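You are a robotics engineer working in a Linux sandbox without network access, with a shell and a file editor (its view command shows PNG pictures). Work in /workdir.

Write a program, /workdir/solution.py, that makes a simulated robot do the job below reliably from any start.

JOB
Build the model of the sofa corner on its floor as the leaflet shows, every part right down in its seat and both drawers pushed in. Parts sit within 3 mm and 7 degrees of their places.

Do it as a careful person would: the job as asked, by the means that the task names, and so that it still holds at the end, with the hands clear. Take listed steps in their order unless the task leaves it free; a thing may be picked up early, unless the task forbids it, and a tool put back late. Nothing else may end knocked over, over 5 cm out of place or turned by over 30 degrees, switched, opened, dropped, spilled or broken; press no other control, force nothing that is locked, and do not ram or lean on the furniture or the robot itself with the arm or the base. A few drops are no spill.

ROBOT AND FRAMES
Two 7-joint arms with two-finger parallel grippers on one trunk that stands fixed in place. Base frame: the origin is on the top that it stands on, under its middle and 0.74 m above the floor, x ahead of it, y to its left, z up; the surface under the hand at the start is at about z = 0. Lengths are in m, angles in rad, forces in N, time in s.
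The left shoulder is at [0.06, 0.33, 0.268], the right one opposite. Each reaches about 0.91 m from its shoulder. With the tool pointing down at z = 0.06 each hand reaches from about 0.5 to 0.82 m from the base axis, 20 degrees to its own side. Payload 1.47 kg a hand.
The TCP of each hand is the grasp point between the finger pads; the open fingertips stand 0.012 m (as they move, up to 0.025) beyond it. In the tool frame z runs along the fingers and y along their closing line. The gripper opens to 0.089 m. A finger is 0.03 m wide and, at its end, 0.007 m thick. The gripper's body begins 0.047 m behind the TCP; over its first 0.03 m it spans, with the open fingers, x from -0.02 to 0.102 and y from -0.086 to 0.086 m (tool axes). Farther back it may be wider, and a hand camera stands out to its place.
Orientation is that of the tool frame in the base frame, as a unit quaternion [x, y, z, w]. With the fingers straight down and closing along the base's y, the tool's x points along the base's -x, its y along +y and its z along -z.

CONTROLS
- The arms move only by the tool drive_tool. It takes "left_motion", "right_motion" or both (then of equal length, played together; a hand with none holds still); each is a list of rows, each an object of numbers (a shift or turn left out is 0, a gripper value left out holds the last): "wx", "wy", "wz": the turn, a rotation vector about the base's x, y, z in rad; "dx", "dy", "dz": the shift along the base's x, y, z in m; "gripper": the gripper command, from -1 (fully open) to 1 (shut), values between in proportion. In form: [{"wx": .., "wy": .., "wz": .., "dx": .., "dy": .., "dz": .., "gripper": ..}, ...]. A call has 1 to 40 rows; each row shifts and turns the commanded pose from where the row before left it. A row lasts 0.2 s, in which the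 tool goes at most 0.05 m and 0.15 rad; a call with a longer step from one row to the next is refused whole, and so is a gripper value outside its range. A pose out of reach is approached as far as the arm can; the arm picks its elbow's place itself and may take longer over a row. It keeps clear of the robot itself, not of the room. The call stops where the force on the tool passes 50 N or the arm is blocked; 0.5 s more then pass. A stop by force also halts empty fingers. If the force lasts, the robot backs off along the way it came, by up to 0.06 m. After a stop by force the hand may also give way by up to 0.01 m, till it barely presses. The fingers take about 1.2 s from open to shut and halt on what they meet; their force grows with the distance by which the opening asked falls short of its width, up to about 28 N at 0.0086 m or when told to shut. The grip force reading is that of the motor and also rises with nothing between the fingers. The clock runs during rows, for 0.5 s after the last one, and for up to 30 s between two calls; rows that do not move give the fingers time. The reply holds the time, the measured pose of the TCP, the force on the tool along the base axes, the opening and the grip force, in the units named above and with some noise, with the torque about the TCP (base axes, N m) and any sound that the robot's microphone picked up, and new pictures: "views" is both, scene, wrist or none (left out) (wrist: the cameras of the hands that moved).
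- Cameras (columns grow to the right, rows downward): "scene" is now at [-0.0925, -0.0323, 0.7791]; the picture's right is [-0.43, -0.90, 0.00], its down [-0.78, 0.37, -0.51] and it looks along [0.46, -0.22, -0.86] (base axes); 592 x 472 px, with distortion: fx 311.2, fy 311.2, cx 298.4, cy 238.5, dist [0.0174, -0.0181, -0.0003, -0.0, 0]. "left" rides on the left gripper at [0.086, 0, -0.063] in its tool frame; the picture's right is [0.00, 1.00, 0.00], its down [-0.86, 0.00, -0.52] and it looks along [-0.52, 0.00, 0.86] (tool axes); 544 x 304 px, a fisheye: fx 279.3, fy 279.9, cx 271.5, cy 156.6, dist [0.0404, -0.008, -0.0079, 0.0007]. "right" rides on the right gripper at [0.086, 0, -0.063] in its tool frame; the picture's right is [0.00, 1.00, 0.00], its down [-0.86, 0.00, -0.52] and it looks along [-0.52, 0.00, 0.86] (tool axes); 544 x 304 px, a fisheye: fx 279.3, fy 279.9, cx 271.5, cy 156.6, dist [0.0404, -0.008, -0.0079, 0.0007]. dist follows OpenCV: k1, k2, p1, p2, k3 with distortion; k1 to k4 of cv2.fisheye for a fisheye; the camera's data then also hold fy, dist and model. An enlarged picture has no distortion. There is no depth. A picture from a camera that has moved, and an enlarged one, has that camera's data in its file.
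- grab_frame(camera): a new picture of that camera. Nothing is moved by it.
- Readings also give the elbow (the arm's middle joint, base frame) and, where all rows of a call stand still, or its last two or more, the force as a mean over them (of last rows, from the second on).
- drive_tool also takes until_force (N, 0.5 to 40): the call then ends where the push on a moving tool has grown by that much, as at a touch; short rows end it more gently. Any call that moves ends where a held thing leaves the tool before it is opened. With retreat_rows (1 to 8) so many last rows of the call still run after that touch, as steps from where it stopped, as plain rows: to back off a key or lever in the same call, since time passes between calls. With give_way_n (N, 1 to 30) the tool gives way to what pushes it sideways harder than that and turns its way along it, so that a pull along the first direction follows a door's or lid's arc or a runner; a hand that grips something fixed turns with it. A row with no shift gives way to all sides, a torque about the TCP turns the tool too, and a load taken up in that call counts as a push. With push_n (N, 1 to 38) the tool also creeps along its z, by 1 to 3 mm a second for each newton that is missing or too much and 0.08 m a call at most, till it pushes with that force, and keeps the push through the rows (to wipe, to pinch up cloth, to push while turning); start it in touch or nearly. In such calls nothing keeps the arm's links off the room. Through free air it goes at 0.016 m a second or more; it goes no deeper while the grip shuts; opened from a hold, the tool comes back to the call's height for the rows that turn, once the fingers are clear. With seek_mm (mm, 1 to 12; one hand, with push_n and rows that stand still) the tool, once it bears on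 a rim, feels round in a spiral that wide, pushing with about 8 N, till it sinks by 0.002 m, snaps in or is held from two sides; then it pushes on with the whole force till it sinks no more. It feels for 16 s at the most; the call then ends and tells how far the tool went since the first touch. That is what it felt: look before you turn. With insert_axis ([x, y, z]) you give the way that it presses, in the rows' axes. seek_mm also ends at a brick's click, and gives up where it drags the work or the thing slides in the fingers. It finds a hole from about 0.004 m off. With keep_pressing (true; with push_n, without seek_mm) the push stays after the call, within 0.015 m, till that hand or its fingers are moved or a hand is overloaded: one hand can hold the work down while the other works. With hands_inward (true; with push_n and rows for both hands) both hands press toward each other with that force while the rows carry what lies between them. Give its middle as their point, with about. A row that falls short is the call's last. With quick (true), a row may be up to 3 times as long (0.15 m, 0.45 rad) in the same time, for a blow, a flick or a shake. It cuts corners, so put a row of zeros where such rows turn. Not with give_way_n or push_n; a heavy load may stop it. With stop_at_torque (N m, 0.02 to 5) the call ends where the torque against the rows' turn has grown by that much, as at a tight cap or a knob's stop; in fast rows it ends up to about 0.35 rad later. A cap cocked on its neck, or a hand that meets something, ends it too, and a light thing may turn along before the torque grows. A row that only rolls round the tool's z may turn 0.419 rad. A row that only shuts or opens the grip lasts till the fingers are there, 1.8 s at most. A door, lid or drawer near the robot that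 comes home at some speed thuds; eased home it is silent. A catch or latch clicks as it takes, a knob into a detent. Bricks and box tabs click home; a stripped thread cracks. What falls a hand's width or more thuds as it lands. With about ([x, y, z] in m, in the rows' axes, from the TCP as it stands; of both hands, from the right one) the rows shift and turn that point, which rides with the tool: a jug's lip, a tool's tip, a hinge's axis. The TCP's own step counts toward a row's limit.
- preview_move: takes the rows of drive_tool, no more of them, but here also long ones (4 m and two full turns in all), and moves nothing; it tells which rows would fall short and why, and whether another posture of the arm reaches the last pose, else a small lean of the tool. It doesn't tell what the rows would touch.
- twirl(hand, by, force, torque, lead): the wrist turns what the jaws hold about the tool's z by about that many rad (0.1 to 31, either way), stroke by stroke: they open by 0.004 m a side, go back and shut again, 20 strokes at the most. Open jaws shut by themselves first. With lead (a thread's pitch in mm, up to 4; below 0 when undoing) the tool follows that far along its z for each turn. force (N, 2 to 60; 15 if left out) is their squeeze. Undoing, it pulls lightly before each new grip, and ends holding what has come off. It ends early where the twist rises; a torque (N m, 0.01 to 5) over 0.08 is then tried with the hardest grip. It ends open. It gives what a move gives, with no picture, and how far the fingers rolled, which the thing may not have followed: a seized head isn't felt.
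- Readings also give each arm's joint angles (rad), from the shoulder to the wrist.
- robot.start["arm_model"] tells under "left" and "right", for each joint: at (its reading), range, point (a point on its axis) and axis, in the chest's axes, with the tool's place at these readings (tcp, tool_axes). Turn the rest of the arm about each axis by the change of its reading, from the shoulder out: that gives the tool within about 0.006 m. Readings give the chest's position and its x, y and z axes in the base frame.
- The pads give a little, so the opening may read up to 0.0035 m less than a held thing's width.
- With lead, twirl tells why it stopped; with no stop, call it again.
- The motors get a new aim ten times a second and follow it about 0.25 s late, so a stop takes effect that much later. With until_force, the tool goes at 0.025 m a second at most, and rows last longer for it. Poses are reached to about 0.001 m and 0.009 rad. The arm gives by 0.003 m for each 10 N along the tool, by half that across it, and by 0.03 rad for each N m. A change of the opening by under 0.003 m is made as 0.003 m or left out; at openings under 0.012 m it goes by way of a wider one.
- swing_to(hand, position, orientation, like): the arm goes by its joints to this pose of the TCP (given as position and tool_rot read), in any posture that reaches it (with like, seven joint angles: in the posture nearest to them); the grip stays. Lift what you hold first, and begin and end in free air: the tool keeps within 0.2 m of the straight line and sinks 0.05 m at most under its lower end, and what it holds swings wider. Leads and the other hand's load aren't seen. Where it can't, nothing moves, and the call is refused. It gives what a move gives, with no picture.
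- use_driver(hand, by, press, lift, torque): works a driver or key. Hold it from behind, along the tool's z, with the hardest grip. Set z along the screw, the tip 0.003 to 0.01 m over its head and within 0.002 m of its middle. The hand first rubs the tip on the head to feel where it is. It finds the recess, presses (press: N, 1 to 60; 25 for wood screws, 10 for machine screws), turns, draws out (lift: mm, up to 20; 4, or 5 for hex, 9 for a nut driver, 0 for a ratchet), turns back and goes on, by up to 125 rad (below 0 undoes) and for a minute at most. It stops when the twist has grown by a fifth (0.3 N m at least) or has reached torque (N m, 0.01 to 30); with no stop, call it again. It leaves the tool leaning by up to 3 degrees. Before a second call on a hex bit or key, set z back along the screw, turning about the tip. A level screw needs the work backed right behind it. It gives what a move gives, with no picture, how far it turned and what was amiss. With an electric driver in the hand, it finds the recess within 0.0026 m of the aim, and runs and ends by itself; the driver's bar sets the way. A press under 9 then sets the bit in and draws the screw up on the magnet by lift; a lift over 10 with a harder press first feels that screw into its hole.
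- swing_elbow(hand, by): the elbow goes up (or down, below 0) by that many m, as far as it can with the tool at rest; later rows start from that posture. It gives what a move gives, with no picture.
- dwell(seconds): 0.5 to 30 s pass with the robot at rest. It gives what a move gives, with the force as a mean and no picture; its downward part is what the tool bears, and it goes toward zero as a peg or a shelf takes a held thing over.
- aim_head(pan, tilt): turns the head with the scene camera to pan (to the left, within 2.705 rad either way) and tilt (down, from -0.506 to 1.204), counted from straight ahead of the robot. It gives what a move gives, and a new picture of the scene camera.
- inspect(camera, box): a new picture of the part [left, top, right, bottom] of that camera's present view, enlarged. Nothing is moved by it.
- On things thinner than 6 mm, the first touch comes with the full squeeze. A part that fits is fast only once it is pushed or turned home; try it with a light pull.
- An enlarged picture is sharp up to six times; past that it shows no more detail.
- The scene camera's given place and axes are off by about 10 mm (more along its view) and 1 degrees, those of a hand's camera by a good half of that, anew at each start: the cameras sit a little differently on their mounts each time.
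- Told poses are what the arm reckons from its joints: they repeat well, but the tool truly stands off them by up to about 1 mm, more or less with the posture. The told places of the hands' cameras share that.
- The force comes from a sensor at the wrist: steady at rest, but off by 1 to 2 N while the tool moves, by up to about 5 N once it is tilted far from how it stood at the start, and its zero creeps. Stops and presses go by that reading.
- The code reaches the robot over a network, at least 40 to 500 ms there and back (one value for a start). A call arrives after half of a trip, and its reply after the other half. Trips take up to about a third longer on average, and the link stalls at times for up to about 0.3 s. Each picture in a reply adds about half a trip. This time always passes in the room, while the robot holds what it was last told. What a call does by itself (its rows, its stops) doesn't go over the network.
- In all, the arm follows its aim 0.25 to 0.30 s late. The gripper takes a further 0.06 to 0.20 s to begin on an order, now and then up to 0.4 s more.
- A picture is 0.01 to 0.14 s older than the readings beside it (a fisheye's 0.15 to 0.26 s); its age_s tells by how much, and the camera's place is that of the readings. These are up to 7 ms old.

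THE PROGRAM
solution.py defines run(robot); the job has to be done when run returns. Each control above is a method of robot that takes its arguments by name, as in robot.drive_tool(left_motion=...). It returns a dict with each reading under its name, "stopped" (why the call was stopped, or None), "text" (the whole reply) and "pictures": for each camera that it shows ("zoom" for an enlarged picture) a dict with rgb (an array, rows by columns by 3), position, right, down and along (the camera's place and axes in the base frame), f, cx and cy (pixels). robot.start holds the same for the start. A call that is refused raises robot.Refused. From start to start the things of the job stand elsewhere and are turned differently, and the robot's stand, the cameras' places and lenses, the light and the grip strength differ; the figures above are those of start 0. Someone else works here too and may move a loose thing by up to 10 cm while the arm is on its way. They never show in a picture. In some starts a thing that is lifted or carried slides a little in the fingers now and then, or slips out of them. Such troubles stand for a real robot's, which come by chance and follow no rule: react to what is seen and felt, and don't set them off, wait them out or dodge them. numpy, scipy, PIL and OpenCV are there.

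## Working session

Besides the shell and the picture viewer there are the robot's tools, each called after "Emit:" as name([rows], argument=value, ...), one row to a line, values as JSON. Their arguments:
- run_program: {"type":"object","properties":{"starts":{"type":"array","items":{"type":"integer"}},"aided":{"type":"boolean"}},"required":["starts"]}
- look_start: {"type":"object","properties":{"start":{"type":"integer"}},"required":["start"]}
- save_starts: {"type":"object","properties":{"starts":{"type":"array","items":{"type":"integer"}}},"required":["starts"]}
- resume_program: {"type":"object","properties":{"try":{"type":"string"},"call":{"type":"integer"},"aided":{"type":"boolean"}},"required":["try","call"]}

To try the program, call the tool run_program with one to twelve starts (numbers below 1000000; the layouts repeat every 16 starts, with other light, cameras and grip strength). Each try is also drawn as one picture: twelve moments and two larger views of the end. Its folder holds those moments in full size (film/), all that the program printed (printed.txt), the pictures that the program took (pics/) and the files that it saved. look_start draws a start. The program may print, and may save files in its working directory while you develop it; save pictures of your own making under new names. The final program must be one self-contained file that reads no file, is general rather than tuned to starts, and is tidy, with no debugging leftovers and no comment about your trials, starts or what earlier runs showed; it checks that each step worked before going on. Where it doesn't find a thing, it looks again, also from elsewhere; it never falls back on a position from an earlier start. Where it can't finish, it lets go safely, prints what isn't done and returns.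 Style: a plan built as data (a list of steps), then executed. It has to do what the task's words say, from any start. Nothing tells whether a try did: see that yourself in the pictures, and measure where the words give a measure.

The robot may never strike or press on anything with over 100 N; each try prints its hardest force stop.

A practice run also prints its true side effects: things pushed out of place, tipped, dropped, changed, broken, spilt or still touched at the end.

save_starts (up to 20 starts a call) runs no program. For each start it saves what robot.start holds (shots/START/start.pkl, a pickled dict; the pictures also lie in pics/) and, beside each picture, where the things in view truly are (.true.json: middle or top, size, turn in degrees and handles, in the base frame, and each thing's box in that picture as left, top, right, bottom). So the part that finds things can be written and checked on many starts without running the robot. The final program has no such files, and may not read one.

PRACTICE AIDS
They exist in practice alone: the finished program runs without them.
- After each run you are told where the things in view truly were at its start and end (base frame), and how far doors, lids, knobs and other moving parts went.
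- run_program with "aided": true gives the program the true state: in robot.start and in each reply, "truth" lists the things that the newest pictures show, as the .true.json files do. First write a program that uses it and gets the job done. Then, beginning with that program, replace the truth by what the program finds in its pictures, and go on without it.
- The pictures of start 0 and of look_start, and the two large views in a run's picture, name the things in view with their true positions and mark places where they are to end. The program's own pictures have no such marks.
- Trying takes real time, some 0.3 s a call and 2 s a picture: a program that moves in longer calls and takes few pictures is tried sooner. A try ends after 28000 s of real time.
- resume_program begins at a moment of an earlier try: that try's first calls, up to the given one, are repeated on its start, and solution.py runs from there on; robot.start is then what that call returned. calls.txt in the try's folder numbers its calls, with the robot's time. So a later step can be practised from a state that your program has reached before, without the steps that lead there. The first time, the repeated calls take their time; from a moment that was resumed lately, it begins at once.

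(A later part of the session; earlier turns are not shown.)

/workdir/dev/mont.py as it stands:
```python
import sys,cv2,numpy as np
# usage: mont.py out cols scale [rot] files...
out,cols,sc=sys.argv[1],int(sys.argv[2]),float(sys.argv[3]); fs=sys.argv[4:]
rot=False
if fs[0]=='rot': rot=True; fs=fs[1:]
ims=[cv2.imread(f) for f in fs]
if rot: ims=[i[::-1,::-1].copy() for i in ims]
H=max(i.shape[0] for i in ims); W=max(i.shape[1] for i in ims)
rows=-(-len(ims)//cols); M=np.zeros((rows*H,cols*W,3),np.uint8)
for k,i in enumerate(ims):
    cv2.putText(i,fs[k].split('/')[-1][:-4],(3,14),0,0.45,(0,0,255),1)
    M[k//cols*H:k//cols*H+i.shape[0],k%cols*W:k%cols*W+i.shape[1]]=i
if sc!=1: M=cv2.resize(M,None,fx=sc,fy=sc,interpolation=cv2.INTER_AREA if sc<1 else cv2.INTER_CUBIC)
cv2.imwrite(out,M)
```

```bash
cd /workdir && cat src/h_survey.py src/fa_spot.py
```

```text
# ---------------------------------------------------------------------------
# Looking round the table
# ---------------------------------------------------------------------------

STOCK = {WINDOW: 1, BASE: 1, BACK: 1, SIDEBOARD: 1, LEG_RACK: 1, TOP: 1, PAD: 2, ARMREST: 2, DRAWER: 2,
         STAND: 1, VASE: 1, SHADE: 1, TRESTLE: 2, LEG: 4}
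HEAD_TILT = 1.04
CALIBRATION_VIEWS = (((-110, -90, 220), -2.4), ((110, -80, 230), -0.3), ((-20, 60, 220), 1.8),     # place over the floor, yaw
                     ((90, 30, 130), 0.8), ((-90, 10, 130), -1.3), ((0, -90, 120), -2.6))


class Surveyor:
    """Finds out what stands where."""

    def __init__(self, rig, room, mover):
        self.rig, self.room, self.mover = rig, room, mover

    def find_floor(self):
        """Find the floor with the head camera."""
        self.mover.park_both()
        for pan in (0.0, -0.5, 0.5):
            view = self.rig.turn_head(pan, HEAD_TILT)
            guess = spot_floor(view, (0.35, 0), np.array([0.25, 0.55]), np.arange(0, 360, 3) * DEG)
            pose, found = sight_floor(self.rig.picture(apply(guess, FLOOR.shape.middle), 2.5), guess, 0.02, 4 * DEG)
            if found.match > 0.7:
                self.room.things.append(Thing(FLOOR, upright(*guess[:2, 3], 0, yaw_of(pose))))
                return
        raise Trouble("the model's floor is not to be seen")

    def calibrate_hands(self):
        """Set both hand cameras right by views of the floor from several sides."""
        floor, height = self.room.floor, (0, UNKNOWN_HEIGHT)
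        (left, front, _), (right, rear, _) = FLOOR.shape.low / MM, FLOOR.shape.high / MM
        unknown = list(carried(floor.pose, [block((-900, left), (-400, 400), height), block((right, 900), (-400, 400), height),
                                            block((left, right), (rear, 400), height), block((left, right), (-400, front), height),
                                            block((-900, 900), (rear + 150, 400), (0, 900))]))
        self.room.fixtures += unknown
        for arm in sorted(self.rig.arms, key=lambda a: -norm(a.chain.foot - floor.middle)):
            side, views = np.sign(arm.chain.foot[1]), []
            for (x, y, z), yaw in CALIBRATION_VIEWS:
                for nearer, higher in ((0, 0), (50, 0), (-60, 0), (100, 0), (100, 50), (170, 50), (240, 50)):
                    place = apply(floor.pose, np.array((side * (x - nearer), y, z + higher)) * MM)
                    if self.mover.visit(arm, pointing_down(place, side * yaw)):
                        views.append(arm.wide_picture())
                        break
            fix, pose, misfits = calibrate(views, floor.pose)
            print(arm.name, len(views), np.round(np.array(misfits) * 1e3, 2))
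            if len(misfits) < 3 or np.median(misfits) > 1 * MM:
                print(f"The {arm.name} hand's camera could not be set right; that hand stays idle.")
                continue
            arm.fix, floor.pose, arm.table_tint = fix, pose, table_tint(views, pose)
        del self.room.fixtures[-len(unknown):]

    def calibrate_head(self):
        self.mover.park_both()
        floor, views, sightings = self.room.floor, [], []
        for pan in (0.4, 0.0, -0.4):
            self.rig.turn_head(pan + np.arctan2(floor.middle[1], floor.middle[0] + 0.1), HEAD_TILT)
            views.append(self.rig.picture(floor.middle, 3))
            pose, found = sight_floor(views[-1], floor.pose, 0.04, 4 * DEG)
            if found.match > 0.7:
                sightings.append((views[-1].told, inv(views[-1].T) @ pose))
        if sightings:
            self.rig.head_fix = solve_fix(sightings, floor.pose, np.array([0.01] * 3 + [0.015] * 3 + [1e-5] * 3))[0]
        self.rig.table_tint = table_tint(views, floor.pose)

    def find_leaflet(self):
        """Find the leaflet on its stand behind the floor, and by it the wall."""
        near = self.room.floor.pose @ upright(0.05, 0.19)
        view = self.rig.turn_head(float(np.arctan2(near[1, 3], near[0, 3] + 0.1)), HEAD_TILT - 0.15)
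        view.cover = self.robot_cover()
        guesses = [Thing(LEAFLET, near @ upright(x, y)) for x, y in grid((0.2, 0.05), (0.05, 0.05))]
        leaflet, result = max((refit(guess, [view], (), 0.032, 8 * DEG, (8, 5, 4)) for guess in guesses), key=lambda pair: pair[1].evidence)
        say("leaflet", leaflet.middle * 1e3, result.match, result.seen)
        self.room.things.append(leaflet)
        self.room.add_wall(leaflet)

    def robot_cover(self, looking=None):
        """The robot's own links, as they hide the table from the head or from this arm's hand."""
        blocks = list(TRUNK)
        for arm in self.rig.arms:
            links, hand = arm.chain.links(arm.q)[0], carried(arm.tool, hand_blocks(arm.gap))
            blocks += [*links[:4], *hand[6:8]] if arm is looking else [*links, *hand]
        return as_cover(blocks)

    def head_views(self, places):
        self.mover.park_both()
        found, cover = [], self.robot_cover()
        for place in places:
            if not self.rig.head.holds(self.rig.head.project(np.array(place)), 110) or not found:
                self.rig.turn_head(float(np.arctan2(place[1], place[0] + 0.1)), HEAD_TILT)
            view = self.rig.picture(np.array(place), 3)
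            view.cover = cover
            found.append(Tinted(view, self.rig.table_tint))
        return found

    def hand_view(self, arm):
        view = arm.wide_picture()
        view.cover += self.robot_cover(arm)
        error, found = floor_error(view, self.room.floor.pose, self.room.cover([self.room.floor]))
        if found.seen > 0.15 and found.match > 0.75:
            view.T = inv(error) @ view.T
        return Tinted(view, arm.table_tint)

    def views_all_round(self, offset=0.0):
        """Views of the whole table from the head and from both hands; offset shifts the hands' viewpoints."""
        middle = self.room.floor.middle
        found = self.head_views([(x, middle[1] + y, 0) for y in (0.45, 0.15, -0.15, -0.45) for x in (0.18, 0.48)])
        for arm in self.mover.working_arms:
            for count, bearing in enumerate(np.arange(-1.4, 1.41, 0.35) + offset):
                above = arm.chain.forward(arm.chain.poised(bearing))[0][0][:3, 3]
                if abs(above[1] - middle[1]) < KIT_REACH + 0.05 and above[1] * np.sign(arm.chain.foot[1]) > -0.1:
                    inward = pointing_down(above, bearing + np.pi + 0.35 * (-1) ** count, -0.1)
                    outward = pointing_down(above, bearing, -0.2)
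                    for tool in (inward, outward)[:2 - count % 2]:
                        if self.mover.visit(arm, tool):
                            found.append(self.hand_view(arm))
        return found

    def close_views(self, place, count, height=0.2):
        """Views of a place by the hands, from different sides."""
        found, sides = [], []
        for arm in sorted(self.mover.working_arms, key=lambda a: abs(norm((place - a.chain.foot)[:2]) - 0.4) + 0.1 * a.parked):
            bearing = np.arctan2(*(place - arm.chain.foot)[1::-1])
            for tilt, turn in itertools.product((0.0, 0.35), (0, 2.1, -2.1, 1.05, -1.05, 2.8, -2.8)):
                back = (height + 0.063) * np.tan(0.45 + tilt) - 0.086 - 0.063 * np.sin(tilt)
                tool = pointing_down(apply(upright(*place[:2], height, bearing + turn), (-back, 0, 0)), bearing + turn, tilt)
                side = unit(arm.camera(tool)[:3, 3] - place)
                if len(found) < count and all(side @ other < 0.93 for other in sides) and self.mover.visit(arm, tool):
                    found.append(self.hand_view(arm))
                    sides.append(side)
        return found

    def absent(self, tinted):
        """The loose parts that these views should show and don't."""
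        gone = []
        for thing in self.room.loose():
            contrasts = [c for c in (seen.contrast(thing, self.room.cover([thing])) for seen in tinted) if c is not None]
            if contrasts and max(contrasts) < 0.25:
                say("faint", thing.kind.name, (thing.middle * 1e3).round(), np.array(contrasts))
            gone += [thing] * bool(contrasts and max(contrasts) < 0.06)
        return gone

    def knocked(self, lost, tinted):
        """The loose parts near a lost one whose outlines aren't where they were."""
        gone = []
        for thing in self.room.loose():
            if clearance(thing.blocks, lost.blocks, 0.1) < 0.06:
                found = refit(thing, [seen.view for seen in tinted], self.room.cover([thing]), 3 * MM, 2 * DEG, CLOSING[:3])[1]
                say("neighbour", thing.kind.name, found.match, found.seen)
                gone += [thing] * bool(found.seen > 0.5 and found.match < 0.5)
        return gone

    def settle_doubt(self, thing):
        """Tell the sides of a part apart by a closer look."""
        merit, seen = appraise(thing, self.close_views(thing.middle, 3, 0.17), self.room.cover([thing]), 5 * MM, thing.fallen, thing.fallen)
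        say("doubt", thing.kind.name, merit, yaw_of(seen.pose @ inv(thing.pose)) / DEG, seen.doubt)
        thing.pose, thing.doubt = seen.pose if merit > 0.3 else thing.pose, False

    def look_again(self, lost, seat):
        """Find a part that has gone missing: in or on a seat, round where it was last known to be, or anywhere."""
        self.room.forget([lost])
        self.room.losses.append(lost)
        tinted = self.close_views(lost.middle * (1, 1, 0.5), 3)
        self.room.forget(self.absent(tinted) + self.knocked(lost, tinted))
        views, cover, known = [seen.view for seen in tinted], self.room.cover(), self.room.of(lost.kind)
        near = seat is not None and norm(seat.pose[:3, 3] - lost.pose[:3, 3]) < 0.06
        caught, match = find_at_seat(lost.kind, seat, views, cover) if near else (None, 0.0)
        if match < CERTAIN:
            if sum(thing.kind is lost.kind for thing in self.room.losses) % 3 == 0:
                tinted += self.views_all_round(0.09)
            self.add_missing(tinted, True)
        rivals = [thing for thing in self.room.of(lost.kind) if thing not in known]
        if match > max([FAIR] + [refit_freely(thing, views, cover, (1 * MM, 0.01), CLOSING)[1].match for thing in rivals]):
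            self.room.forget(rivals)
            self.room.things.append(caught)
        for k, t in enumerate(tinted):
            show("again" + lost.kind.name.replace(" ", ""), t.view, [x for x in self.room.things if x.kind in STOCK and not x.seated][::-1])
        self.add_missing(tinted, True)
        self.take_stock(tinted)

    def unseated(self):
        """The seated parts that views of the model don't bear out."""
        floor, gone = self.room.floor, []
        views = [seen.view for x in (-0.07, 0.1) for seen in self.close_views(apply(floor.pose, (x, -0.02, 0.07)), 3, 0.24)]
        for thing in [thing for thing in self.room.things if thing.seated]:
            shape, cover = thing.kind.seated_shape, self.room.cover([thing])
            results = [refit_freely(thing, [view], cover, (1.5 * MM, 0.01), (2, 1.3, 1), shape)[1] for view in views]
            showing = [view for view, result in zip(views, results) if result.seen > 0.15]
            found = refit_freely(thing, showing, cover, (3 * MM, 0.03), CLOSING, shape)[0]
            say("review", thing.kind.name, *(f"{r.match:.2f}/{r.seen:.2f}" for r in results), (found.middle - thing.middle) * 1e3)
            faint = max((r.match for r in results if r.seen > 0.15), default=0) < (0.45 if thing.kind.mirrors else 0.7)
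            if len(showing) > 1 and (faint or norm(found.middle - thing.middle) > IN_PLACE + 0.5 * MM):
                gone.append(thing)
        for view in views:
            show("review", view, [thing for thing in self.room.things if thing.seated])
        return gone

    def missing(self):
        return {kind: count - len(self.room.of(kind)) for kind, count in STOCK.items() if count > len(self.room.of(kind))}

    def add_missing(self, tinted, fallen, propped=False):
        for kind, count in self.missing().items():
            for thing in discover(kind, count, tinted, self.room, fallen, propped):
                say("found", kind.name, thing.middle * 1e3, thing.pose[2, :3], yaw_of(thing.pose) / DEG, thing.info)
                rack = thing.pose @ inv(WINDOW.rests[0])
                if kind is WINDOW and abs(rack[2, 3]) < 3 * MM and rack[2, 2] > 0.99:
                    self.room.forget(self.room.of(WINDOW_RACK))
                    self.room.things.append(Thing(WINDOW_RACK, rack))

    def survey(self):
        """Take the first stock, and set the leaflet's place right by the same views."""
        tinted, leaflet = self.views_all_round(), self.room.of(LEAFLET)[0]
        found, result = refit(leaflet, [seen.view for seen in tinted], (), 0.012, 3 * DEG, (8, 5, 4))
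        say("leaflet", (found.middle - leaflet.middle) * 1e3, result.match)
        leaflet.pose = found.pose
        self.add_missing(tinted, False)
        self.take_stock(tinted, False, (0.17, 0.09))

    def take_stock(self, tinted=(), fallen=True, offsets=(0.0, 0.17)):
        """Find all parts of the kit, looking again from elsewhere for those not seen at first."""
        for offset in offsets:
            if self.missing():
                tinted = [*tinted, *self.views_all_round(offset)]
                self.add_missing(tinted, fallen)
        if fallen:
            self.add_missing(tinted, fallen, propped=True)
        self.room.fence()


# ---------------------------------------------------------------------------
# Finding the parts by their colours and outlines
# ---------------------------------------------------------------------------

COARSE = 2
KIT_REACH = 0.68      # what lies farther from the floor than this is more likely somebody else's
CERTAIN, SURE, FAIR = 0.8, 0.72, 0.62       # the least matches of a part that is where it is thought to be, by how likely that is
CLOSING = (2, 1.3, 1, 0.8)      # mm: how far from an outline its edges are sought, in the rounds of a fit to several views
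TINT_NOISE = np.array([0.03, 0.04, 0.25], np.float32)


def tints(colours):
    red, green, blue = np.moveaxis(np.log(colours + 8), -1, 0)
    return np.stack([red - green, green - blue, green], -1)


def table_tint(views, floor):
    """The table's colour in one camera, from round the floor."""
    points = apply(floor, grid((0.3, 0.01), (0.2, 0.01), (0, 1)) + FLOOR.shape.middle * (1, 1, 0))
    found = []
    for view in views:
        pixels = view.project(points)
        keep = view.holds(pixels) & ~view.covered(points + 1 * MM * UP, [(FLOOR.shape, floor)])
        found.append(sample(view.smooth, pixels)[0][keep])
    return np.median(tints(np.vstack(found)), 0)


class Tinted:
    """A view at half size, as the difference of its colours from the bare table nearby."""

    def __init__(self, view, table):
        self.view, self.maps = view, {}
        tint = tints(view.smooth[::COARSE, ::COARSE]) - table.astype(np.float32)
        ground = 0
        for tolerance in (2.5, 1.2):
            bare = np.exp(-0.5 * (((tint - ground) / (tolerance * TINT_NOISE)) ** 2).sum(2, keepdims=True))
            ground = cv2.GaussianBlur(tint * bare, (0, 0), 10) / (cv2.GaussianBlur(bare, (0, 0), 10)[..., None] + 0.03)
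        self.tint = (tint - ground * np.float32((1, 1, 0.5))) / TINT_NOISE

    def likeness(self, kind):
        """From 0 to 1, how much of each pixel has the colour of this kind."""
        for colour in set(kind.colours) - set(self.maps):
            aim = np.float32(colour) / TINT_NOISE
            share = np.clip(self.tint @ aim / (aim @ aim), 0, 1.6)
            stray = norm(self.tint - share[..., None] * aim, axis=2) / (1.5 + 0.2 * share * norm(aim))
            self.maps[colour] = np.minimum(share, 1) * np.exp(-0.5 * stray ** 2)
        return np.max([self.maps[colour] for colour in kind.colours], 0)

    def on_level(self, pixels, z):
        """Where the lines of sight through these pixels of the half-size picture cross a height."""
        view = self.view
        rays = np.insert((np.atleast_2d(pixels) * COARSE - view.centre) / view.focal, 2, 1, 1) @ view.T[:3, :3].T
        return view.eye + rays * ((z - view.eye[2]) / np.minimum(rays[:, 2:], -0.05))

    def stencil(self, thing):
        """The thing's silhouette less a band round it, and the pixel of its corner."""
        outlines = [self.view.project(cloud) / COARSE for cloud in thing.coloured]
        corner = np.floor(np.vstack(outlines).min(0)).astype(int) - 4
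        inside = np.zeros(np.clip(np.ceil(np.vstack(outlines).max(0)).astype(int) + 5 - corner, 1, 600)[::-1], np.uint8)
        for outline in outlines:
            cv2.fillConvexPoly(inside, cv2.convexHull(np.round((outline - corner) * 8).astype(np.int32)), 1, shift=3)
        band = cv2.dilate(inside, np.ones((7, 7))) - inside
        return np.float32(inside / max(inside.sum(), 1) - band / max(band.sum(), 1)), corner

    def slide(self, thing, likeness, reach):
        """Slide the thing over its support, by up to reach pixels, to where its colour fills it best."""
        stencil, corner = self.stencil(thing)
        size = np.array(stencil.shape[::-1]) + 2 * reach
        patch = cv2.warpAffine(likeness, np.c_[np.eye(2), reach - corner], tuple(size), flags=cv2.INTER_NEAREST)
        _, score, _, place = cv2.minMaxLoc(cv2.matchTemplate(patch, stencil, cv2.TM_CCORR))
        pixel = self.view.project(thing.middle) / COARSE + place - reach
        return score, Thing(thing.kind, shifted(thing.pose, self.on_level(pixel, thing.middle[2])[0] - thing.middle))

    def patches(self, kind, z, cover):
        """Places at this height where the picture has a patch of the kind's colour."""
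        likeness = self.likeness(kind)
        scale = self.view.focal[0] / COARSE / (1.3 * (self.view.eye[2] - z))
        size = max(1.0, 0.3 * scale * np.prod(kind.shape.high - kind.shape.low) ** (1 / 3))
        blob = cv2.GaussianBlur(likeness, (0, 0), size) - cv2.GaussianBlur(likeness, (0, 0), 2.5 * size)
        peaks = np.argwhere((blob > 0.12) & (blob == cv2.dilate(blob, np.ones((int(4 * size) | 1,) * 2))))[:, ::-1]
        points = self.on_level(peaks, z)
        return points[self.view.holds(peaks * COARSE, 4) & in_reach(points) & ~self.view.covered(points, cover)]

    def contrast(self, thing, cover):
        """How much more of its colour lies inside the thing's outline than outside; None if too little is in view."""
        if not self.view.holds(self.view.project(thing.middle)):
            return None
        stencil, corner = self.stencil(thing)
        means, ground = [], FLOOR_TOP if thing.corners[:, 2].min() > FLOOR_TOP / 2 else 0.0
        for part, z, least in ((stencil > 0, thing.middle[2], 0.55), (stencil < 0, ground + 1 * MM, 0.25)):
            pixels = np.argwhere(part)[::1 + part.sum() // 200, ::-1] + corner
            free = self.view.holds(pixels * COARSE) & ~self.view.covered(self.on_level(pixels, z), cover)
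            if thing.kind.mirrors:      # paper looks the same
                free &= ~self.view.covered(self.on_level(pixels, ground), [pair for pair in cover if pair[0] is LEAFLET.shape])
            if free.sum() <= least * len(free):
                return None
            means.append(self.likeness(thing.kind)[tuple(pixels[free].T[::-1])].mean())
        return means[0] - means[1]


def in_reach(points):
    return (points[..., 0] > -0.1) & (points[..., 0] < 0.75) & (np.abs(points[..., 1]) < 1.0)


def slid(pose, x):
    """The pose shifted over the table by x[0] and x[1], and turned on the spot by x[2]."""
    return frame(pose[:3, 3] + (x[0], x[1], 0), upright(0, 0, 0, x[2])[:3, :3] @ pose[:3, :3])


def look_alikes(thing, fallen):
    """The thing turned half round about those of its own axes for which only its holes tell the difference."""
    about, kind = frame(thing.kind.shape.middle), thing.kind
    axes = [Z] * (kind.turns == 1) + [Y, X][:1 + (kind.turns == 1)] * bool(fallen and kind.shape.holes and kind.grips)
    return [Thing(kind, thing.pose @ about @ frame(turn=np.pi * np.eye(3)[axis]) @ inv(about)) for axis in axes]


def spins_freely(thing):
    return thing.kind.turns == ROUND and abs(thing.pose[2, 2]) > 0.9


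def refit(thing, views, cover, reach, turn, widths=(1.2, 0.7, 0.4, 0.3, 0.3)):
    """The thing where its edges fit these views, up to reach and turn from where it was thought to be; and the fit."""
    turn = 1e-6 if spins_freely(thing) else turn
    cell = reach / 8
    steps = grid((reach, cell), (reach, cell), (turn, max(cell / thing.kind.shape.radius, turn / 8)))
    found = fit(views, thing.kind.shape, lambda v, x: inv(v.T) @ slid(thing.pose, x), np.zeros(3), [reach, reach, turn],
                cover=cover, search=(steps, 1.5 * reach + turn * thing.kind.shape.radius, 0.7 * cell), widths=widths)
    return Thing(thing.kind, slid(thing.pose, found.x)), found


def refit_end(window, view):
    """The window set right along its length by its nearer end, which the long edges outweigh in a fit of the whole."""
    outward = np.sign(apply(inv(window.pose), view.eye)) * (1, 0, 0)
    found = fit([view], WINDOW_END, lambda v, x: inv(v.T) @ window.pose @ frame((80 * MM + x[0]) * outward), [-6 * MM], [20 * MM],
                search=(grid((14 * MM, 0.3 * MM)), 25 * MM, 0.4 * MM), widths=(0.5, 0.3))
    return Thing(WINDOW, window.pose @ frame(found.x[0] * outward)) if found.spread[0] < 0.3 * MM else window


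def refit_freely(thing, views, cover, slack, widths, shape=None):
    """The thing with all six freedoms fitted, turned about its middle; and the fit."""
    centre = frame(thing.middle)

    def pose(x):
        return centre @ twist(x) @ inv(centre) @ thing.pose

    found = fit(views, shape or thing.kind.shape, lambda v, x: inv(v.T) @ pose(x), np.zeros(6), np.repeat(slack, 3), cover, widths=widths)
    return Thing(thing.kind, pose(found.x)), found


def find_at_seat(kind, seat, views, cover):
    """A part as these views show it in a seat or, if that is clearly more like them, caught on its way in; and the match."""
    thing, best = refit_freely(Thing(kind, seat.pose), views, cover, (2 * MM, 0.03), CLOSING, kind.seated_shape)
    say("at seat", kind.name, best.x * 1e3, best.match, best.seen)
    if best.match >= CERTAIN:
        return thing, best.match
    tip = 0.16 * (seat.entry[2] != 0)
    slack = np.array([3 * MM, 3 * MM, 3 * MM, 0.1, 0.1, 1e-6 if kind.turns == ROUND else 0.05])
    steps = grid((2 * MM, 1 * MM), (2 * MM, 1 * MM), (3 * MM, 1 * MM), (tip / 2, 0.02), (tip / 2, 0.02), (0, 1))
    search, fits = (steps, 4 * MM + tip * kind.shape.radius, 0.8 * MM), []
    backs = np.arange(3 * MM, norm(seat.entry) + 3 * MM, 5 * MM)
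    for shape, back, (x, y) in itertools.product({kind.shape, kind.seated_shape}, backs, grid((tip, 0.16), (tip, 0.16))):
        start = shifted(seat.pose, -back * unit(seat.entry)) @ frame(turn=(x, y, 0))
        found = fit(views, shape, lambda v, x: inv(v.T) @ start @ twist(x), np.zeros(6), slack, cover, search, CLOSING[1:])
        fits.append((found, start @ twist(found.x)))
    found, pose = max(fits, key=lambda pair: pair[0].evidence)
    say("caught", step_between(seat.pose, pose) * 1e3, found.match)
    return (Thing(kind, pose), found.match) if found.match > best.match + 0.08 else (thing, best.match)


def proposals(kind, rests, tinted, cover, supports):
    """Things of this kind, on the table or one of the supports, that would explain a patch of colour; with their scores."""
    found = []
    for seen, support, rest in itertools.product(tinted, [None, *supports], rests):
        model = Thing(kind, raised(rest, support.top if support else 0.0))
        likeness = seen.likeness(kind)
        sweep = 0 if spins_freely(model) else 360 if kind.turns != 2 or rest is not kind.rests[0] else 180
        for point in seen.patches(kind, model.middle[2], cover):
            if support and not support.lies_under(point):
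                continue
            reach = int((0.8 if kind.mirrors else 0.5) * kind.shape.radius * seen.view.focal[0] / COARSE / norm(point - seen.view.eye)) + 3
            yaws = np.arange(0, sweep + 1, 10 if kind.shape.radius > 0.05 else 15) * DEG
            turned_ones = [Thing(kind, upright(0, 0, 0, yaw) @ model.pose) for yaw in yaws]
            found.append(max((seen.slide(Thing(kind, shifted(t.pose, point - t.middle)), likeness, reach) for t in turned_ones),
                             key=lambda pair: pair[0]))
    return sorted((pair for pair in found if pair[0] > 0.25), key=lambda pair: -pair[0])


def alike(a, b, reach, turn):
    """Whether two things of one kind stand much the same."""
    if norm(a.middle - b.middle) > reach:
        return False
    agree = dot(a.pose[:3, :3].T, b.pose[:3, :3].T)
    return agree[2] > np.cos(turn) and (a.kind.turns == ROUND or np.abs(agree).min() > np.cos(turn))


def best_of(fits):
    """Of a thing and its look-alikes, each with its fit, the one that fits best; in doubt if another does nearly as well."""
    (thing, found), *rivals = sorted(fits, key=lambda pair: -pair[1].evidence)
    thing.doubt = any(found.evidence - rival.evidence < 0.12 for _, rival in rivals)
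    return thing, found


def refit_leaning(thing, views, cover):
    """The thing fitted from leans to all sides; and the fit."""
    about = frame(thing.middle)
    leans = [about @ frame(turn=(x, y, 0)) @ inv(about) @ thing.pose for x, y in grid((0.3, 0.3), (0.3, 0.3))]
    fits = [refit_freely(Thing(thing.kind, pose), views, cover, (0.01, 0.4), (5, 4, 3, 2.5, 2, 1.3)) for pose in leans]
    best = max(fits, key=lambda pair: pair[1].evidence)[0]
    return best_of([refit_freely(twin, views, cover, (3 * MM, 0.1), CLOSING[:3]) for twin in (best, *look_alikes(best, True))])


def appraise(thing, tinted, cover, reach=10 * MM, fallen=False, leaning=False):
    """The thing fitted to the views that show it from different sides, and from 0 to 1 how well they bear it out."""
    showing, sides = [], []
    for seen in sorted(tinted, key=lambda t: norm(t.view.project(thing.middle) / t.view.size - 0.5)):
        side = unit(seen.view.eye - thing.middle)
        if len(showing) < 5 and all(side @ other < 0.995 for other in sides) and seen.contrast(thing, cover) is not None:
            showing.append(seen)
            sides.append(side)
    if not showing:
        return 0.0, thing
    views = [seen.view for seen in showing]
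    first = refit(thing, views, cover, reach, 12 * DEG, CLOSING[:3])
    thing, found = best_of([first, *(refit(twin, views, cover, 3 * MM, 2 * DEG, CLOSING[:3]) for twin in look_alikes(first[0], fallen))])
    if leaning and len(views) > 1 and found.match < 0.85:
        leant, better = refit_leaning(thing, views, cover)
        if better.match > found.match + 0.12:
            thing, found = leant, better
    thing.fallen = fallen
    contrasts = [seen.contrast(thing, cover) or 0.0 for seen in showing]
    thing.info = ([round(float(c),2) for c in contrasts], round(float(found.match), 2)); thing.views=views
    return np.mean(np.clip([*contrasts, 0.2], 0, 0.6)) / 0.6 * found.match ** 2, thing


def discover(kind, count, tinted, room, fallen=False, propped=False):
    """Add up to count things of this kind that the views show to the room."""
    cover, taken, tried, rated = room.cover(), room.filled(kind), [], []
    rests = kind.leans if propped else kind.rests if fallen else kind.rests[:1 + len(kind.falls)]
    for _, thing in proposals(kind, rests, tinted, cover, room.supports() if fallen else []):
        if len(tried) < 6 + 4 * count + 10 * fallen and not any(alike(thing, t, 7 * MM, 20 * DEG) for t in tried) \
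                and clearance(thing.blocks, taken) > -8 * MM:
            tried.append(thing)
            merit, thing = appraise(thing, tinted, cover, fallen=fallen, leaning=fallen and len(tried) <= 4 * count + 2)
            aside = abs(apply(inv(room.floor.pose), thing.middle)[0])
            merit *= np.interp(aside, (KIT_REACH - 0.08, KIT_REACH), (1, 0.4)) * 0.7 ** max(room.times_lost(thing) - 1, 0)
            rated += [(merit * (1.0 if thing.pose[2, 2] > 0.9 or fallen else 0.6), thing)] * bool(merit > 0.15)
    found = []
    LOG.append((kind, [r for r in rated if clearance(r[1].blocks, taken) > -3 * MM]))
    for _, thing in sorted(rated, key=lambda pair: -pair[0]):
        if len(found) < count and clearance(thing.blocks, room.filled(kind)) > -3 * MM:
            found.append(thing)
            room.things.append(thing)
    return found
```

```bash
cd /workdir && ls runs/060_start106/ | grep -i "again.*trestle" | grep jpg | head -70 | tr '\n' ' '; echo; ls runs/060_start84/ | grep -i "armrest" | grep jpg | sed 's/_.*//' | tr '\n' ' '; cat dev/off.py; cat src/d_parts.py
```

```text
s125_againtrestle_trestle.jpg s126_againtrestle_trestle.jpg s127_againtrestle_trestle.jpg s135_againtrestle_lampshade.jpg s136_againtrestle_lampshade.jpg s137_againtrestle_lampshade.jpg 
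s075 s076 s077 s078 s079 s080 s081 s082 s083 s084 s091 s092 s093 s094 s101 s102 s103 s104 s105 s106 s107 s108 s109 s110 s111 s112 s113 s114 s115 s116 s117 s118 s119 s120 s121 s122 s123 s124 s125 s126 s133 s134 s135 s136 s143 s144 s145 s146 s147 s148 s155 s156 s157 s158 s159 s160 s161 s162 s163 s164 s165 s166 s167 s168 s169 s170 s171 s172 s173 s174 s175 s176 s177 s178 s179 s180 s187 s188 s189 s190 s197 s198 s199 s200 s201 s202 s203 s204 s205 s206 s207 s208 s209 s210 s211 s212 s213 s214 s215 s216 s217 s218 s219 s220 s221 s222 s223 s224 s225 s247 s248 s249 s250 s257 s258 s259 s260 s267 s268 s269 s270 s271 s272 s273 s274 s275 s276 s277 s278 s279 s280 s281 s282 s283 s284 s285 s286 s287 s288 s289 s290 s291 s292 s299 s300 s301 s302 s309 s310 s311 s312 s319 s320 s321 s322 s323 s324 s325 s326 s327 s328 s329 s330 s331 s332 s333 s334 s335 s336 s337 s338 s339 s340 s341 s342 s343 s344 s423 s424 s425 s432 s433 s434 s435 s442 s443 s444 s445 s452 s453 s454 s455 s456 s457 s458 s459 s460 s461 s462 s463 s464 s465 s466 s467 s468 s469 s470 s471 s472 s473 s474 s475 s476 s477 s484 s485 s486 s506 s507 s508 s509 s516 s517 s518 s519 s526 s527 s528 s529 s530 s531 s532 s533 s534 s535 s536 s537 s538 s539 s540 s541 s542 s543 s544 s545 s546 s547 s548 s549 s550 s551 # offline builder from a state pickle
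exec(open('/workdir/dev/d2.py').read())
import time
src=open('/workdir/dev/x7.py').read(); exec(src[src.index('def describe'):src.index('def finish')]); exec(src[src.index('def restore'):src.index('def mark')])
def builder(f):
    n=int(re.search(r'start(\d+)',f).group(1)); s=pickle.load(open(f,'rb')); r=FakeRobot(n); r.start['arm_model']=s.get('arm_model') or r.start['arm_model']
    b=Builder(r); restore(b,s); b.room.sought=[]; return b


# ---------------------------------------------------------------------------
# The kit (mm). Each part has its origin in the middle of its underside,
# x to the right and y to the back as it stands in the model.
# ---------------------------------------------------------------------------

X, Y, Z = range(3)
ROUND = 0

# Colours as they differ from the table's: log red/green, log green/blue, log brightness.
BEECH, YELLOW, BRASS = (0.08, 0.10, -0.15), (0.03, 0.80, 0.0), (0.11, 0.44, -0.2)
GREY, BLUE, DARK, BLACK = (-0.07, -0.14, 0.1), (-0.2, -0.3, 0.1), (-0.05, -0.22, -0.9), (0.0, -0.07, -1.3)
GREEN, TEAL, BROWN = (-0.32, -0.06, 0.0), (-0.45, -0.16, -0.6), (0.11, -0.05, -0.55)


@dataclass(eq=False)
class Kind:
    name: str
    shape: Shape
    colours: tuple = ()
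    grips: tuple = ()       # (closing axis, x, y and z range of what the pads can bear on)
    turns: int = 1          # in how many ways it can be turned on the spot and look the same
    falls: tuple = ()       # the sides that it readily comes to lie on
    perches: tuple = ()     # other sides that it can stand on
    mirrors: bool = False   # its sides mirror the table, so only upper faces show its colour
    seated_shape: Shape = None      # what shows of it in its seat, if not all

    def __post_init__(self):
        self.seated_shape = self.seated_shape or self.shape
        self.blocks = np.array([block(*np.c_[s.corners.min(0), s.corners.max(0)] / MM) for s in self.shape.solids])
        self.bulk = block(*np.c_[self.shape.low, self.shape.high] / MM)[None]
        self.rests = [np.eye(4)] + [self.lying_on(side) for side in (*self.falls, *self.perches)]

    def lying_on(self, side):
        """Its pose on the table, with that side down and its middle over the origin."""
        planes = ConvexHull(self.shape.corners).equations
        nearness = planes[:, :3] @ side / -(planes[:, :3] @ self.shape.middle + planes[:, 3])
        return self.balanced(planes[nearness > nearness.max() * (1 - 1e-6), :3].mean(0))

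    def balanced(self, down):
        T = frame(turn=Rotation.align_vectors([-UP], [unit(down)])[0].as_matrix())
        return shifted(T, -np.r_[apply(T, self.shape.middle)[:2], apply(T, self.shape.corners)[:, 2].min()])

    @property
    def leans(self):
        """Its poses on an edge, in which it may be propped up by something else."""
        edges = [down for down in itertools.product((-1, 0, 1), repeat=3) if np.count_nonzero(down) == 2]
        distinct = [down for down in edges if self.turns == 1 or (down[:2] == (1, 0) if self.turns == ROUND else down[:2] > (0, 0))]
        return [self.balanced(np.array(down, float)) for down in distinct]


@dataclass(eq=False)
class Thing:
    kind: Kind
    pose: np.ndarray
    seated: bool = False
    doubt: bool = False     # its sides were not clearly told apart
    fallen: bool = False    # it may have come to lie on any of them

    @property
    def middle(self):
        return apply(self.pose, self.kind.shape.middle)

    @property
    def corners(self):
        return apply(self.pose, self.kind.shape.corners)

    @property
    def blocks(self):
        return carried(self.pose, self.kind.blocks)

    @property
    def top(self):
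        """The height of its upper face, pins left out."""
        return apply(self.pose, self.kind.shape.solids[0].corners)[:, 2].max()

    def lies_under(self, point, margin=5 * MM):
        shape, local = self.kind.shape, apply(inv(self.pose), point)
        return (np.abs(local - shape.middle) < (shape.high - shape.low) / 2 + margin)[:2].all()

    @property
    def coloured(self):
        """For each solid, the corners of what shows the part's colour."""
        clouds = [apply(self.pose, solid.corners) for solid in self.kind.shape.solids]
        return [c[c[:, 2] > c[:, 2].max() - 1 * MM] for c in clouds] if self.kind.mirrors else clouds


def cushion(name, size, axes, holes, **more):
    flat = [span(length - 6, middle) for length, middle in zip(size, (0, 0, size[2] / 2))]
    whole = [span(size[0]), span(size[1]), (0, size[2])]
    grips = [(axis, *flat[:axis], whole[axis], *flat[axis + 1:]) for axis in axes]
    return Kind(name, Shape([box(*whole, rounded=4)], holes), [YELLOW], grips, **more)


def pin(x, y, foot, top, radius=3.0):
    return turned([(foot, radius), (top - 2, radius), (top, radius - 1.3)], x, y, 16)


def sockets(*places):
    return [circle(x, y, 0, 3.4, 12)[::-1] for x, y in places]


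def on_front(outline):
    """An outline drawn on a level face, stood up so that it faces the front."""
    return np.array(outline)[:, [0, 2, 1]]


FRONT, REAR, LEFT, RIGHT, HEAD = (0, -1, 0), (0, 1, 0), (-1, 0, 0), (1, 0, 0), (0, 0, 1)
BASE_PINS = [(s * x, y) for s in BOTH for x, y in ((14.7, -8.2), (50.7, -8.2), (75.2, -19.2), (75.2, 2.8), (55, 21.2))]
BUTTONS = [on_front(circle(6.43 * k, z, -7.35, 1.95, 8)) for k in range(-9, 10, 2) for z in (24.9, 38.9)]

FLOOR = Kind("floor", Shape(
    [box((-150, 210), (-140, 80), (0, 30), outlined=False)],
    [circle(66 * i, 17 * j, 30, 4.45, 16) for i in BOTH for j in BOTH]
    + [rectangle(32 * i, -94, 30, 12.65, 48.6) for i in BOTH]
    + [rectangle(0, 66, 30, 200.9, 12.75), rectangle(152, 26, 30, 100.8, 40.7), circle(-120, 22, 30, 16.3)]))
LANDMARKS = Shape(FLOOR.shape.solids, FLOOR.shape.holes, [rectangle(30, -30, 30, 360, 220), rectangle(-1.4, -50, 30.4, 187, 164.2)])
LEG = Kind("leg", Shape([turned([(0, 3.2), (1, 4.15), (10.6, 4.15)]), turned([(10.6, 4.3), (22.2, 6.5), (32.1, 6.5)]),
                         pin(0, 0, 32.1, 39, 3.5)]),
           [BEECH], [(X, span(13), span(4), (22.2, 32.1)), (Z, span(6), span(6), (0, 39))], ROUND, falls=[FRONT])
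BASE = Kind("base", Shape([box(span(167.8), span(57.8), (0, 16), rounded=3)] + [pin(x, y, 16, 23.8) for x, y in BASE_PINS],
                          sockets(*itertools.product((-66, 66), (-17, 17)))),
            [YELLOW], [(Y, span(162), span(57.8), (2.5, 13.5))], perches=[HEAD, LEFT, RIGHT])
PAD = cushion("pad", (63.8, 40.8, 13.9), (X, Y), sockets((-18, 0), (18, 0)), turns=2, falls=[HEAD], perches=[FRONT, REAR])
BACK = cushion("back", (167.8, 14.7, 50), (Y, Z), BUTTONS + sockets((-55, 0), (55, 0)),
               falls=[FRONT, REAR], perches=[LEFT, RIGHT])
ARMREST = cushion("armrest", (16.9, 40.8, 32.2), (X, Y, Z), sockets((0, -11), (0, 11)),
                  turns=2, falls=[RIGHT], perches=[FRONT, REAR, HEAD])
TRESTLE = Kind("trestle", Shape([box(span(12), span(48), (0, 12.5)), box(span(12), span(48), (34, 41.4)), pin(0, 0, 41.4, 50)]
                                + [box(span(12), span(4.9, 21.55 * s), (12.5, 34)) for s in BOTH]),
               [GREY], [(Y, span(12), span(48), (0, 41.4)), (X, span(12), span(48), (34, 41.4))], 2,
               falls=[RIGHT], perches=[FRONT], mirrors=True)
TOP = Kind("table top", Shape([box(span(103.7), span(53.6), (0, 8.5))]),
           [GREEN], [(Y, span(103.7), span(53.6), (0, 8.5))], 2)
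STAND = Kind("lamp stand", Shape([turned([(0, 14.2), (2, 15.75), (11.9, 15.75)], creases=True), turned([(82, 5.9), (100, 5.9)], creases=True),
                                  turned([(11.9, 11), (64, 6)], outlined=False), turned([(64, 6), (82, 4.5)], outlined=False),
                                  pin(0, 0, 100, 112)]),
             [BRASS], [(X, span(11.8), span(4), (82, 100)), (X, span(31.5), span(4), (2, 11.9))], ROUND, falls=[FRONT])
SHADE = Kind("lampshade", Shape([turned([(0, 18), (27, 17.1)], creases=True)], sockets((0, 0))),
             [GREY], [(X, span(35.5), span(4), (0, 27)), (Z, span(24), span(24), (0, 27))], ROUND, falls=[FRONT, HEAD])
SIDEBOARD = Kind("sideboard", Shape([Solid(rectangle(0, 0, 0, 97.4, 37.4) + rectangle(0, 0, 1.3, 100, 40) + rectangle(0, 0, 77.4, 100, 40))],
                                    [circle(26, 0, 77.4, 7.5)] + [on_front(rectangle(24 * s, 56.5, -20, 44, 21)) for s in BOTH]),
                 [DARK, BLACK], [(Y, span(100), span(40), (0, 77.4)), (Z, span(100), span(40), (0, 77.4))],
                 falls=[FRONT, REAR], perches=[LEFT, RIGHT])
SIDEBOARD_TOP = Shape([box(span(100), span(40), (76.4, 77.4), outlined=False)], marks=[rectangle(0, 0, 77.4, 100, 40)])
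VASE = Kind("vase", Shape([turned([(0, 6.7), (8.2, 6.7)]), turned([(8.2, 7), (13.6, 9.5), (23.8, 9.5), (30.5, 4.7)]),
                           turned([(30.5, 4.7), (36.8, 5.85)], creases=True)]),
            [TEAL], [(X, span(19), span(4), (13.6, 23.8)), (Z, span(8), span(8), (0, 36.8))], ROUND, falls=[FRONT])
KNOB = box(span(12), (-24, -11), (4.5, 15.3))
DRAWER = Kind("drawer", Shape([Solid([corner for y, less in ((-11, 0), (22, 0), (24, 4))
                                      for corner in on_front(rectangle(0, 9.85, y, 42.8 - less, 19.7 - less))]), KNOB]),
              [DARK], [(X, span(12), (-24, -11), (4.5, 15.3)), (X, span(42.8), (-11, 24), (0, 19.7)),
                       (Z, span(12), (-24, -11), (4.5, 15.3)), (Z, span(42.8), (-11, 24), (0, 19.7))],
              perches=[LEFT, RIGHT, REAR], seated_shape=Shape([KNOB]))
WINDOW = Kind("window", Shape([box(span(200), span(12), (0, 139))]),
              [GREY, BLUE], [(Y, span(200), span(12), (0, 139))], 2, perches=[FRONT])
WINDOW_END = Shape([box(span(40), span(12), (138, 139))])
WINDOW.rests[0] = upright(0, 0, 6.5 * MM)

WINDOW_RACK = Kind("window rack", Shape([box(span(220), span(40), (0, 16))]), [BROWN], turns=2)
LEG_RACK = Kind("leg rack", Shape([box(span(160), span(40), (0, 16))], [circle(20 * k, 0, 16, 4.9, 12) for k in (-3, -1, 1, 3)]),
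                [BROWN], turns=2)
LEAFLET = Kind("leaflet", Shape([Solid([(210 * s, y + t, z) for s in BOTH for y, z in ((0, 0), (151, 262)) for t in (0, 4)], False)]))
LEAFLET.blocks = np.vstack([carried(frame(turn=(-30 * DEG, 0, 0)), [block(span(432), (-6, 10), (0, 310))]),
                            [block(span(428), (-10, 175), (0, 12)), block(span(300), (80, 175), (0, 140))]])
```

```bash
cd /workdir && grep -n -v "^review" runs/060_start84/log.txt | sed -n '195,330p' | cut -c1-200
```

```text
200:floor [-0.33 -0.09 -0.11  0.17  0.46 -0.39] [0.14 0.1  0.25] 0.94 0.50
201:after [ 0.45  0.47  0.17 -1.46 -3.49  3.49] 0.96 1.00
202:== left armrest t 1127.50 915
203:seat L armrest from [289. 507.  16.] w17 t-0/-0 m9/9 h[0, 0, 19] so56 to [331.14 156.07  68.  ] [0. 0. 1.]
204:look armrest [-0.2  -0.34  0.  ] -0.36 0.99 1.00
205:grip 16.90 16.90 [ 0.25  0.05 -0.21 -0.23 -0.46 -0.12] 0.24 0.99 0.57
206:held armrest [-0.01 -0.04  0.13 -0.24  0.37 -0.2 ] 0.99
207:floor [ 0.37 -0.23 -0.14  0.08  0.29  0.22] [0.13 0.11 0.27] 0.91 0.52
208:carrier [ 0.46  0.6  -0.01 -0.01  0.05  4.46] [0.39 0.21 0.4 ] 0.99 0.23
209:held armrest [ 0.06 -0.04  0.07 -0.    0.49 -0.2 ] 0.99
210:floor [ 0.33  0.    0.04 -0.03  0.29  0.15] [0.15 0.12 0.27] 0.92 0.41
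211:carrier [ 0.45  0.7  -0.02 -0.02  0.06  3.61] [0.54 0.26 0.4 ] 0.99 0.16
212:insert True short -0.52 off [ 0.32 -0.73 -0.52 -2.82  4.37  2.71] [-0.1  0.   0.3]
213:floor [-0.12 -0.26  0.84 -0.91  0.41  0.65] [0.12 0.12 0.27] 0.89 0.47
214:after [-1.33 -0.82 -0.34 -0.12 -4.1   2.97] 1.00 0.56
215:== right armrest t 1158.20 934
216:seat L armrest from [473. 119.  16.] w17 t-0/-0 m9/9 h[0, 0, 19] so56 to [331.75   5.67  68.  ] [0. 0. 1.]
217:look armrest [ 0.14 -0.86  0.  ] 0.71 0.99 1.00
218:grip 16.90 16.90 [ 0.47 -0.03  0.01  1.71 -0.01 -1.41] 0.24 0.99 0.58
219:DROP armrest across 12 tilt 31
220:slip 46.80 None [442.59 102.99 169.33]
221:TROUBLE the armrest slipped out of the fingers
222:== right armrest t 1177.60 946
223:found armrest [335.03  38.92  90.35] [-1.  0.  0.] 90.53 ([0.87], 0.6)
224:== right armrest t 1206.20 964
234:== right armrest t 1277.30 990
235:doubt armrest 0.00 0.00 True
236:set down L armrest from [335.  39.  90.] w32 t-60/30 m9/9 h[-11, -4, 16] so14 to [536.1 300.   20.4] [0. 1. 0.]
237:look armrest [-1.29  4.95  0.  ] -2.26 0.18 0.74
238:TROUBLE the armrest is not where it was seen
239:== right armrest t 1338.10 1044
240:at seat armrest [-0.13 -0.33 -0.45 -7.15  5.65 14.16] 0.38 1.00
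241:caught [ -0.47  -0.26   2.11 248.21 -36.92  -0.04] 0.51
242:found armrest [331.26 133.16 100.13] [0.33 0.06 0.94] 93.56 ([0.79, 0.31], 0.61)
243:== right armrest t 1370.90 1070
253:== right armrest t 1450.40 1098
254:doubt armrest 0.08 0.35 True
255:seat R armrest from [331. 133. 100.] w17 t20/-0 m9/9 h[0, 4, 19] so56 to [331.75   5.67  68.  ] [0. 0. 1.]
256:look armrest [-5.2  -3.38  0.  ] -3.25 0.55 0.94
257:TROUBLE the armrest is not where it was seen
258:== right armrest t 1498.10 1114
259:found armrest [330.19  84.99 102.3 ] [-0. -1. -0.] -88.74 ([0.52, 0.43, 0.9, 0.62, 0.0], 0.53)
260:== right armrest t 1694.50 1329
270:== right armrest t 1776.10 1359
271:doubt armrest 0.20 -0.76 True
272:set down L armrest from [330.  85. 102.] w17 t-0/0 m9/9 h[0, 13, 16] so14 to [430.  376.1  20.4] [ 0. -1.  0.]
273:look armrest [-6.39 -9.43  0.  ] -6.44 0.33 0.89
274:TROUBLE the armrest is not where it was seen
275:== right armrest t 1832.30 1404
276:found armrest [329.26 127.07 107.86] [-0.42 -0.89  0.19] -76.06 ([0.27, 0.83], 0.63)
277:== right armrest t 1862.60 1441
287:== right armrest t 1941.50 1467
288:doubt armrest 0.12 -11.04 True
289:seat R armrest from [329. 127. 108.] w17 t52/-30 m5/9 h[0, -20, 19] so56 to [331.75   5.67  68.  ] [0. 0. 1.]
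290:look armrest [ 4.02 -0.97  0.  ] 6.03 0.72 0.62
291:TROUBLE the armrest needs another grasp
292:== right armrest t 1995.20 1485
293:seat R armrest from [333. 126. 108.] w17 t52/-30 m5/9 h[0, -22, 15] so56 to [331.75   5.67  68.  ] [0. 0. 1.]
294:look armrest [ 1.12 -0.52  0.  ] -3.20 0.83 0.50
295:grip 0.00 16.90 [0. 0. 0. 0. 0. 0.] 0.00 0.00 0.00
296:TROUBLE the armrest could not be gripped
297:== right armrest t 2009.90 1491
298:found armrest [321.72  74.81 102.3 ] [-0.  1. -0.] -91.84 ([0.18, 0.88], 0.65)
299:== right armrest t 2040.60 1516
309:== right armrest t 2107.60 1539
310:doubt armrest 0.09 -178.21 True
311:seat R armrest from [322.  75. 102.] w17 t-60/30 m9/9 h[0, -3, 27] so56 to [331.75   5.67  68.  ] [0. 0. 1.]
312:look armrest [6.33 1.73 0.  ] 4.07 0.42 1.00
313:TROUBLE the armrest is not where it was seen
314:== right armrest t 2145.90 1553
315:found armrest [334.96 139.45 102.3 ] [-0.  1. -0.] -85.83 ([0.63, 0.73, 0.58, 0.61, 0.36], 0.46)
316:== right armrest t 2233.60 1634
326:== right armrest t 2317.20 1665
327:doubt armrest 0.15 179.09 True
328:seat L armrest from [335. 139. 102.] w17 t-60/30 m9/9 h[0, 20, 19] so56 to [331.75   5.67  68.  ] [0. 0. 1.]
329:look armrest [-6.64 -4.05  0.  ] 2.28 0.41 1.00
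330:TROUBLE the armrest is not where it was seen
331:== right armrest t 2370.40 1682
332:== right armrest t 2602.20 1927
342:== right armrest t 2683.70 1952
343:found armrest [338.37  26.48 100.44] [-0.71 -0.71  0.  ] -44.80 ([0.73, 0.89, 0.49, 0.83, 0.57], 0.44)
344:doubt armrest 0.10 -175.90 True
345:shove R armrest from [338.  26. 100.] w0 t-20/-20 m0/0 h[-9, -24, 3] so0 to [262.27  26.43 100.44] [-0.71 -0.71  0.  ]
346:== right armrest t 2948.60 2184
347:faint trestle [153. -95.  25.] [0.24]
348:at seat armrest [ 0.96 -0.07 -0.14 -0.51  6.43  5.35] 0.49 1.00
349:caught [  0.62   2.99   1.65 243.05 -50.75  12.73] 0.60
350:found armrest [329.95  36.14  90.35] [-1.  0.  0.] 91.07 ([0.85, 0.39], 0.65)
351:== right armrest t 2978.70 2208
352:doubt armrest 0.24 -5.20 True
353:set down L armrest from [330.  36.  90.] w32 t60/-30 m9/9 h[-10, -6, 16] so14 to [430.  343.9  20.4] [0. 1. 0.]
354:look armrest [ 0.67 -3.26  0.  ] -0.42 0.48 1.00
355:TROUBLE the armrest is not where it was seen
356:== right armrest t 3056.30 2253
357:at seat armrest [-0.5  -0.83 -0.5   3.59  8.04  4.71] 0.40 1.00
358:caught [ -0.94  -1.87   5.34 197.63 -54.63  18.71] 0.49
359:found armrest [331.65 139.6   98.  ] [0. 0. 1.] 87.52 ([0.49, 0.57, 0.78, 0.78, 0.37], 0.51)
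360:GAVEUP right armrest the right armrest could not be put in its seat
361:== left trestle t 3259.50 2450
371:== left trestle t 3341.00 2475
372:seat R trestle from [153. -95.  25.] w48 t0/0 m9/5 h[0, 0, 21] so22 to [245.51 112.52  20.  ] [0. 0. 1.]
373:look trestle [0.15 0.57 0.  ] -0.19 0.90 1.00
374:grip 47.90 48.00 [-0.07  0.43  0.25  0.96  0.94 -2.93] 0.00 0.91 0.87
375:DROP trestle lift tilt 21
376:slip 78.10 None [ 155.68 -100.44  107.15]
377:TROUBLE the trestle slipped out of the fingers
378:== left trestle t 3361.90 2484
379:found trestle [172.56 -71.14   6.  ] [-1.  0.  0.] 91.72 ([0.79, 0.81, 0.75], 0.92)
380:== left trestle t 3400.20 2508
390:== left trestle t 3477.40 2530
391:seat L trestle from [ 208. -249.   25.] w48 t0/0 m9/5 h[0, 0, 17] so22 to [245.51 112.52  20.  ] [0. 0. 1.]
392:look trestle [-0.08 -0.44 -0.  ] 0.10 0.89 1.00
393:grip 47.90 48.00 [-0.04  0.05 -0.25  0.19  3.98  1.03] 0.24 0.83 0.86
394:held trestle [-0.01  0.01 -0.01 -0.12  0.85  1.15] 0.83 [-0.02  0.81] 0.83 [ -0.09 -25.88] 0.80
395:floor [-0.01  0.16  0.42 -0.43 -0.16 -0.19] [0.22 0.17 0.34] 0.94 0.20
396:insert False short -0.08 off [ 0.4  -0.51 -0.08 -2.74 -0.37 -3.2 ] [0.4 0.7 2.4]
397:floor [-0.29  0.2   0.12 -0.22  0.08  0.27] [0.19 0.12 0.32] 0.93 0.34
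398:after [-0.81 -0.33 -0.38 -0.97  0.   -6.11] 0.80 0.85
399:== right trestle t 3509.30 2543
400:set down L armrest from [332. 140.  98.] w17 t-0/-0 m9/9 h[0, 4, 23] so14 to [520. 300.   0.] [0. 0. 1.]
401:look armrest [-3.98 -6.45  0.  ] 4.50 0.41 0.75
402:TROUBLE the armrest is not where it was seen
403:== right trestle t 3528.50 2558
404:found armrest [331.96 133.35 106.33] [-0.21 -0.96  0.2 ] -86.23 ([0.85, 0.35], 0.7)
405:== right trestle t 3571.50 2577
416:== right trestle t 3644.70 2603
417:set down L armrest from [332. 133. 106.] w17 t-17/-0 m9/9 h[0, -1, 12] so14 to [536.1 300.   20.4] [ 0. -1.  0.]
418:look armrest [-7.45  4.3   0.  ] 7.03 0.23 0.81
419:TROUBLE the armrest is not where it was seen
420:== right trestle t 3677.70 2632
421:found armrest [333.33  14.09  90.35] [-1.  0.  0.] 90.45 ([0.83], 0.67)
422:== right trestle t 3718.80 2652
433:== right trestle t 3792.70 2677
434:set down L armrest from [333.  14.  90.] w32 t15/15 m9/9 h[0, 0, 16] so14 to [520.   283.9    8.45] [-1.  0.  0.]
435:look armrest [ 7.97 -1.89  0.  ] -0.26 0.45 0.58
436:TROUBLE the armrest is not where it was seen
```

```bash
cd /workdir && rm -f pics/m.png && python dev/mont.py pics/m.png 3 0.9 runs/060_start106/s125_again*.jpg runs/060_start106/s126_again*.jpg runs/060_start106/s127_again*.jpg runs/060_start84/s082*.jpg runs/060_start84/s083*.jpg runs/060_start84/s084*.jpg; ls runs/060_start84/s08[0-4]*.jpg
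```

```text
runs/060_start84/s080_look_armrest.jpg
runs/060_start84/s081_grip_armrest.jpg
runs/060_start84/s082_againarmrest_armrest.jpg
runs/060_start84/s083_againarmrest_armrest.jpg
runs/060_start84/s084_againarmrest_armrest.jpg
```

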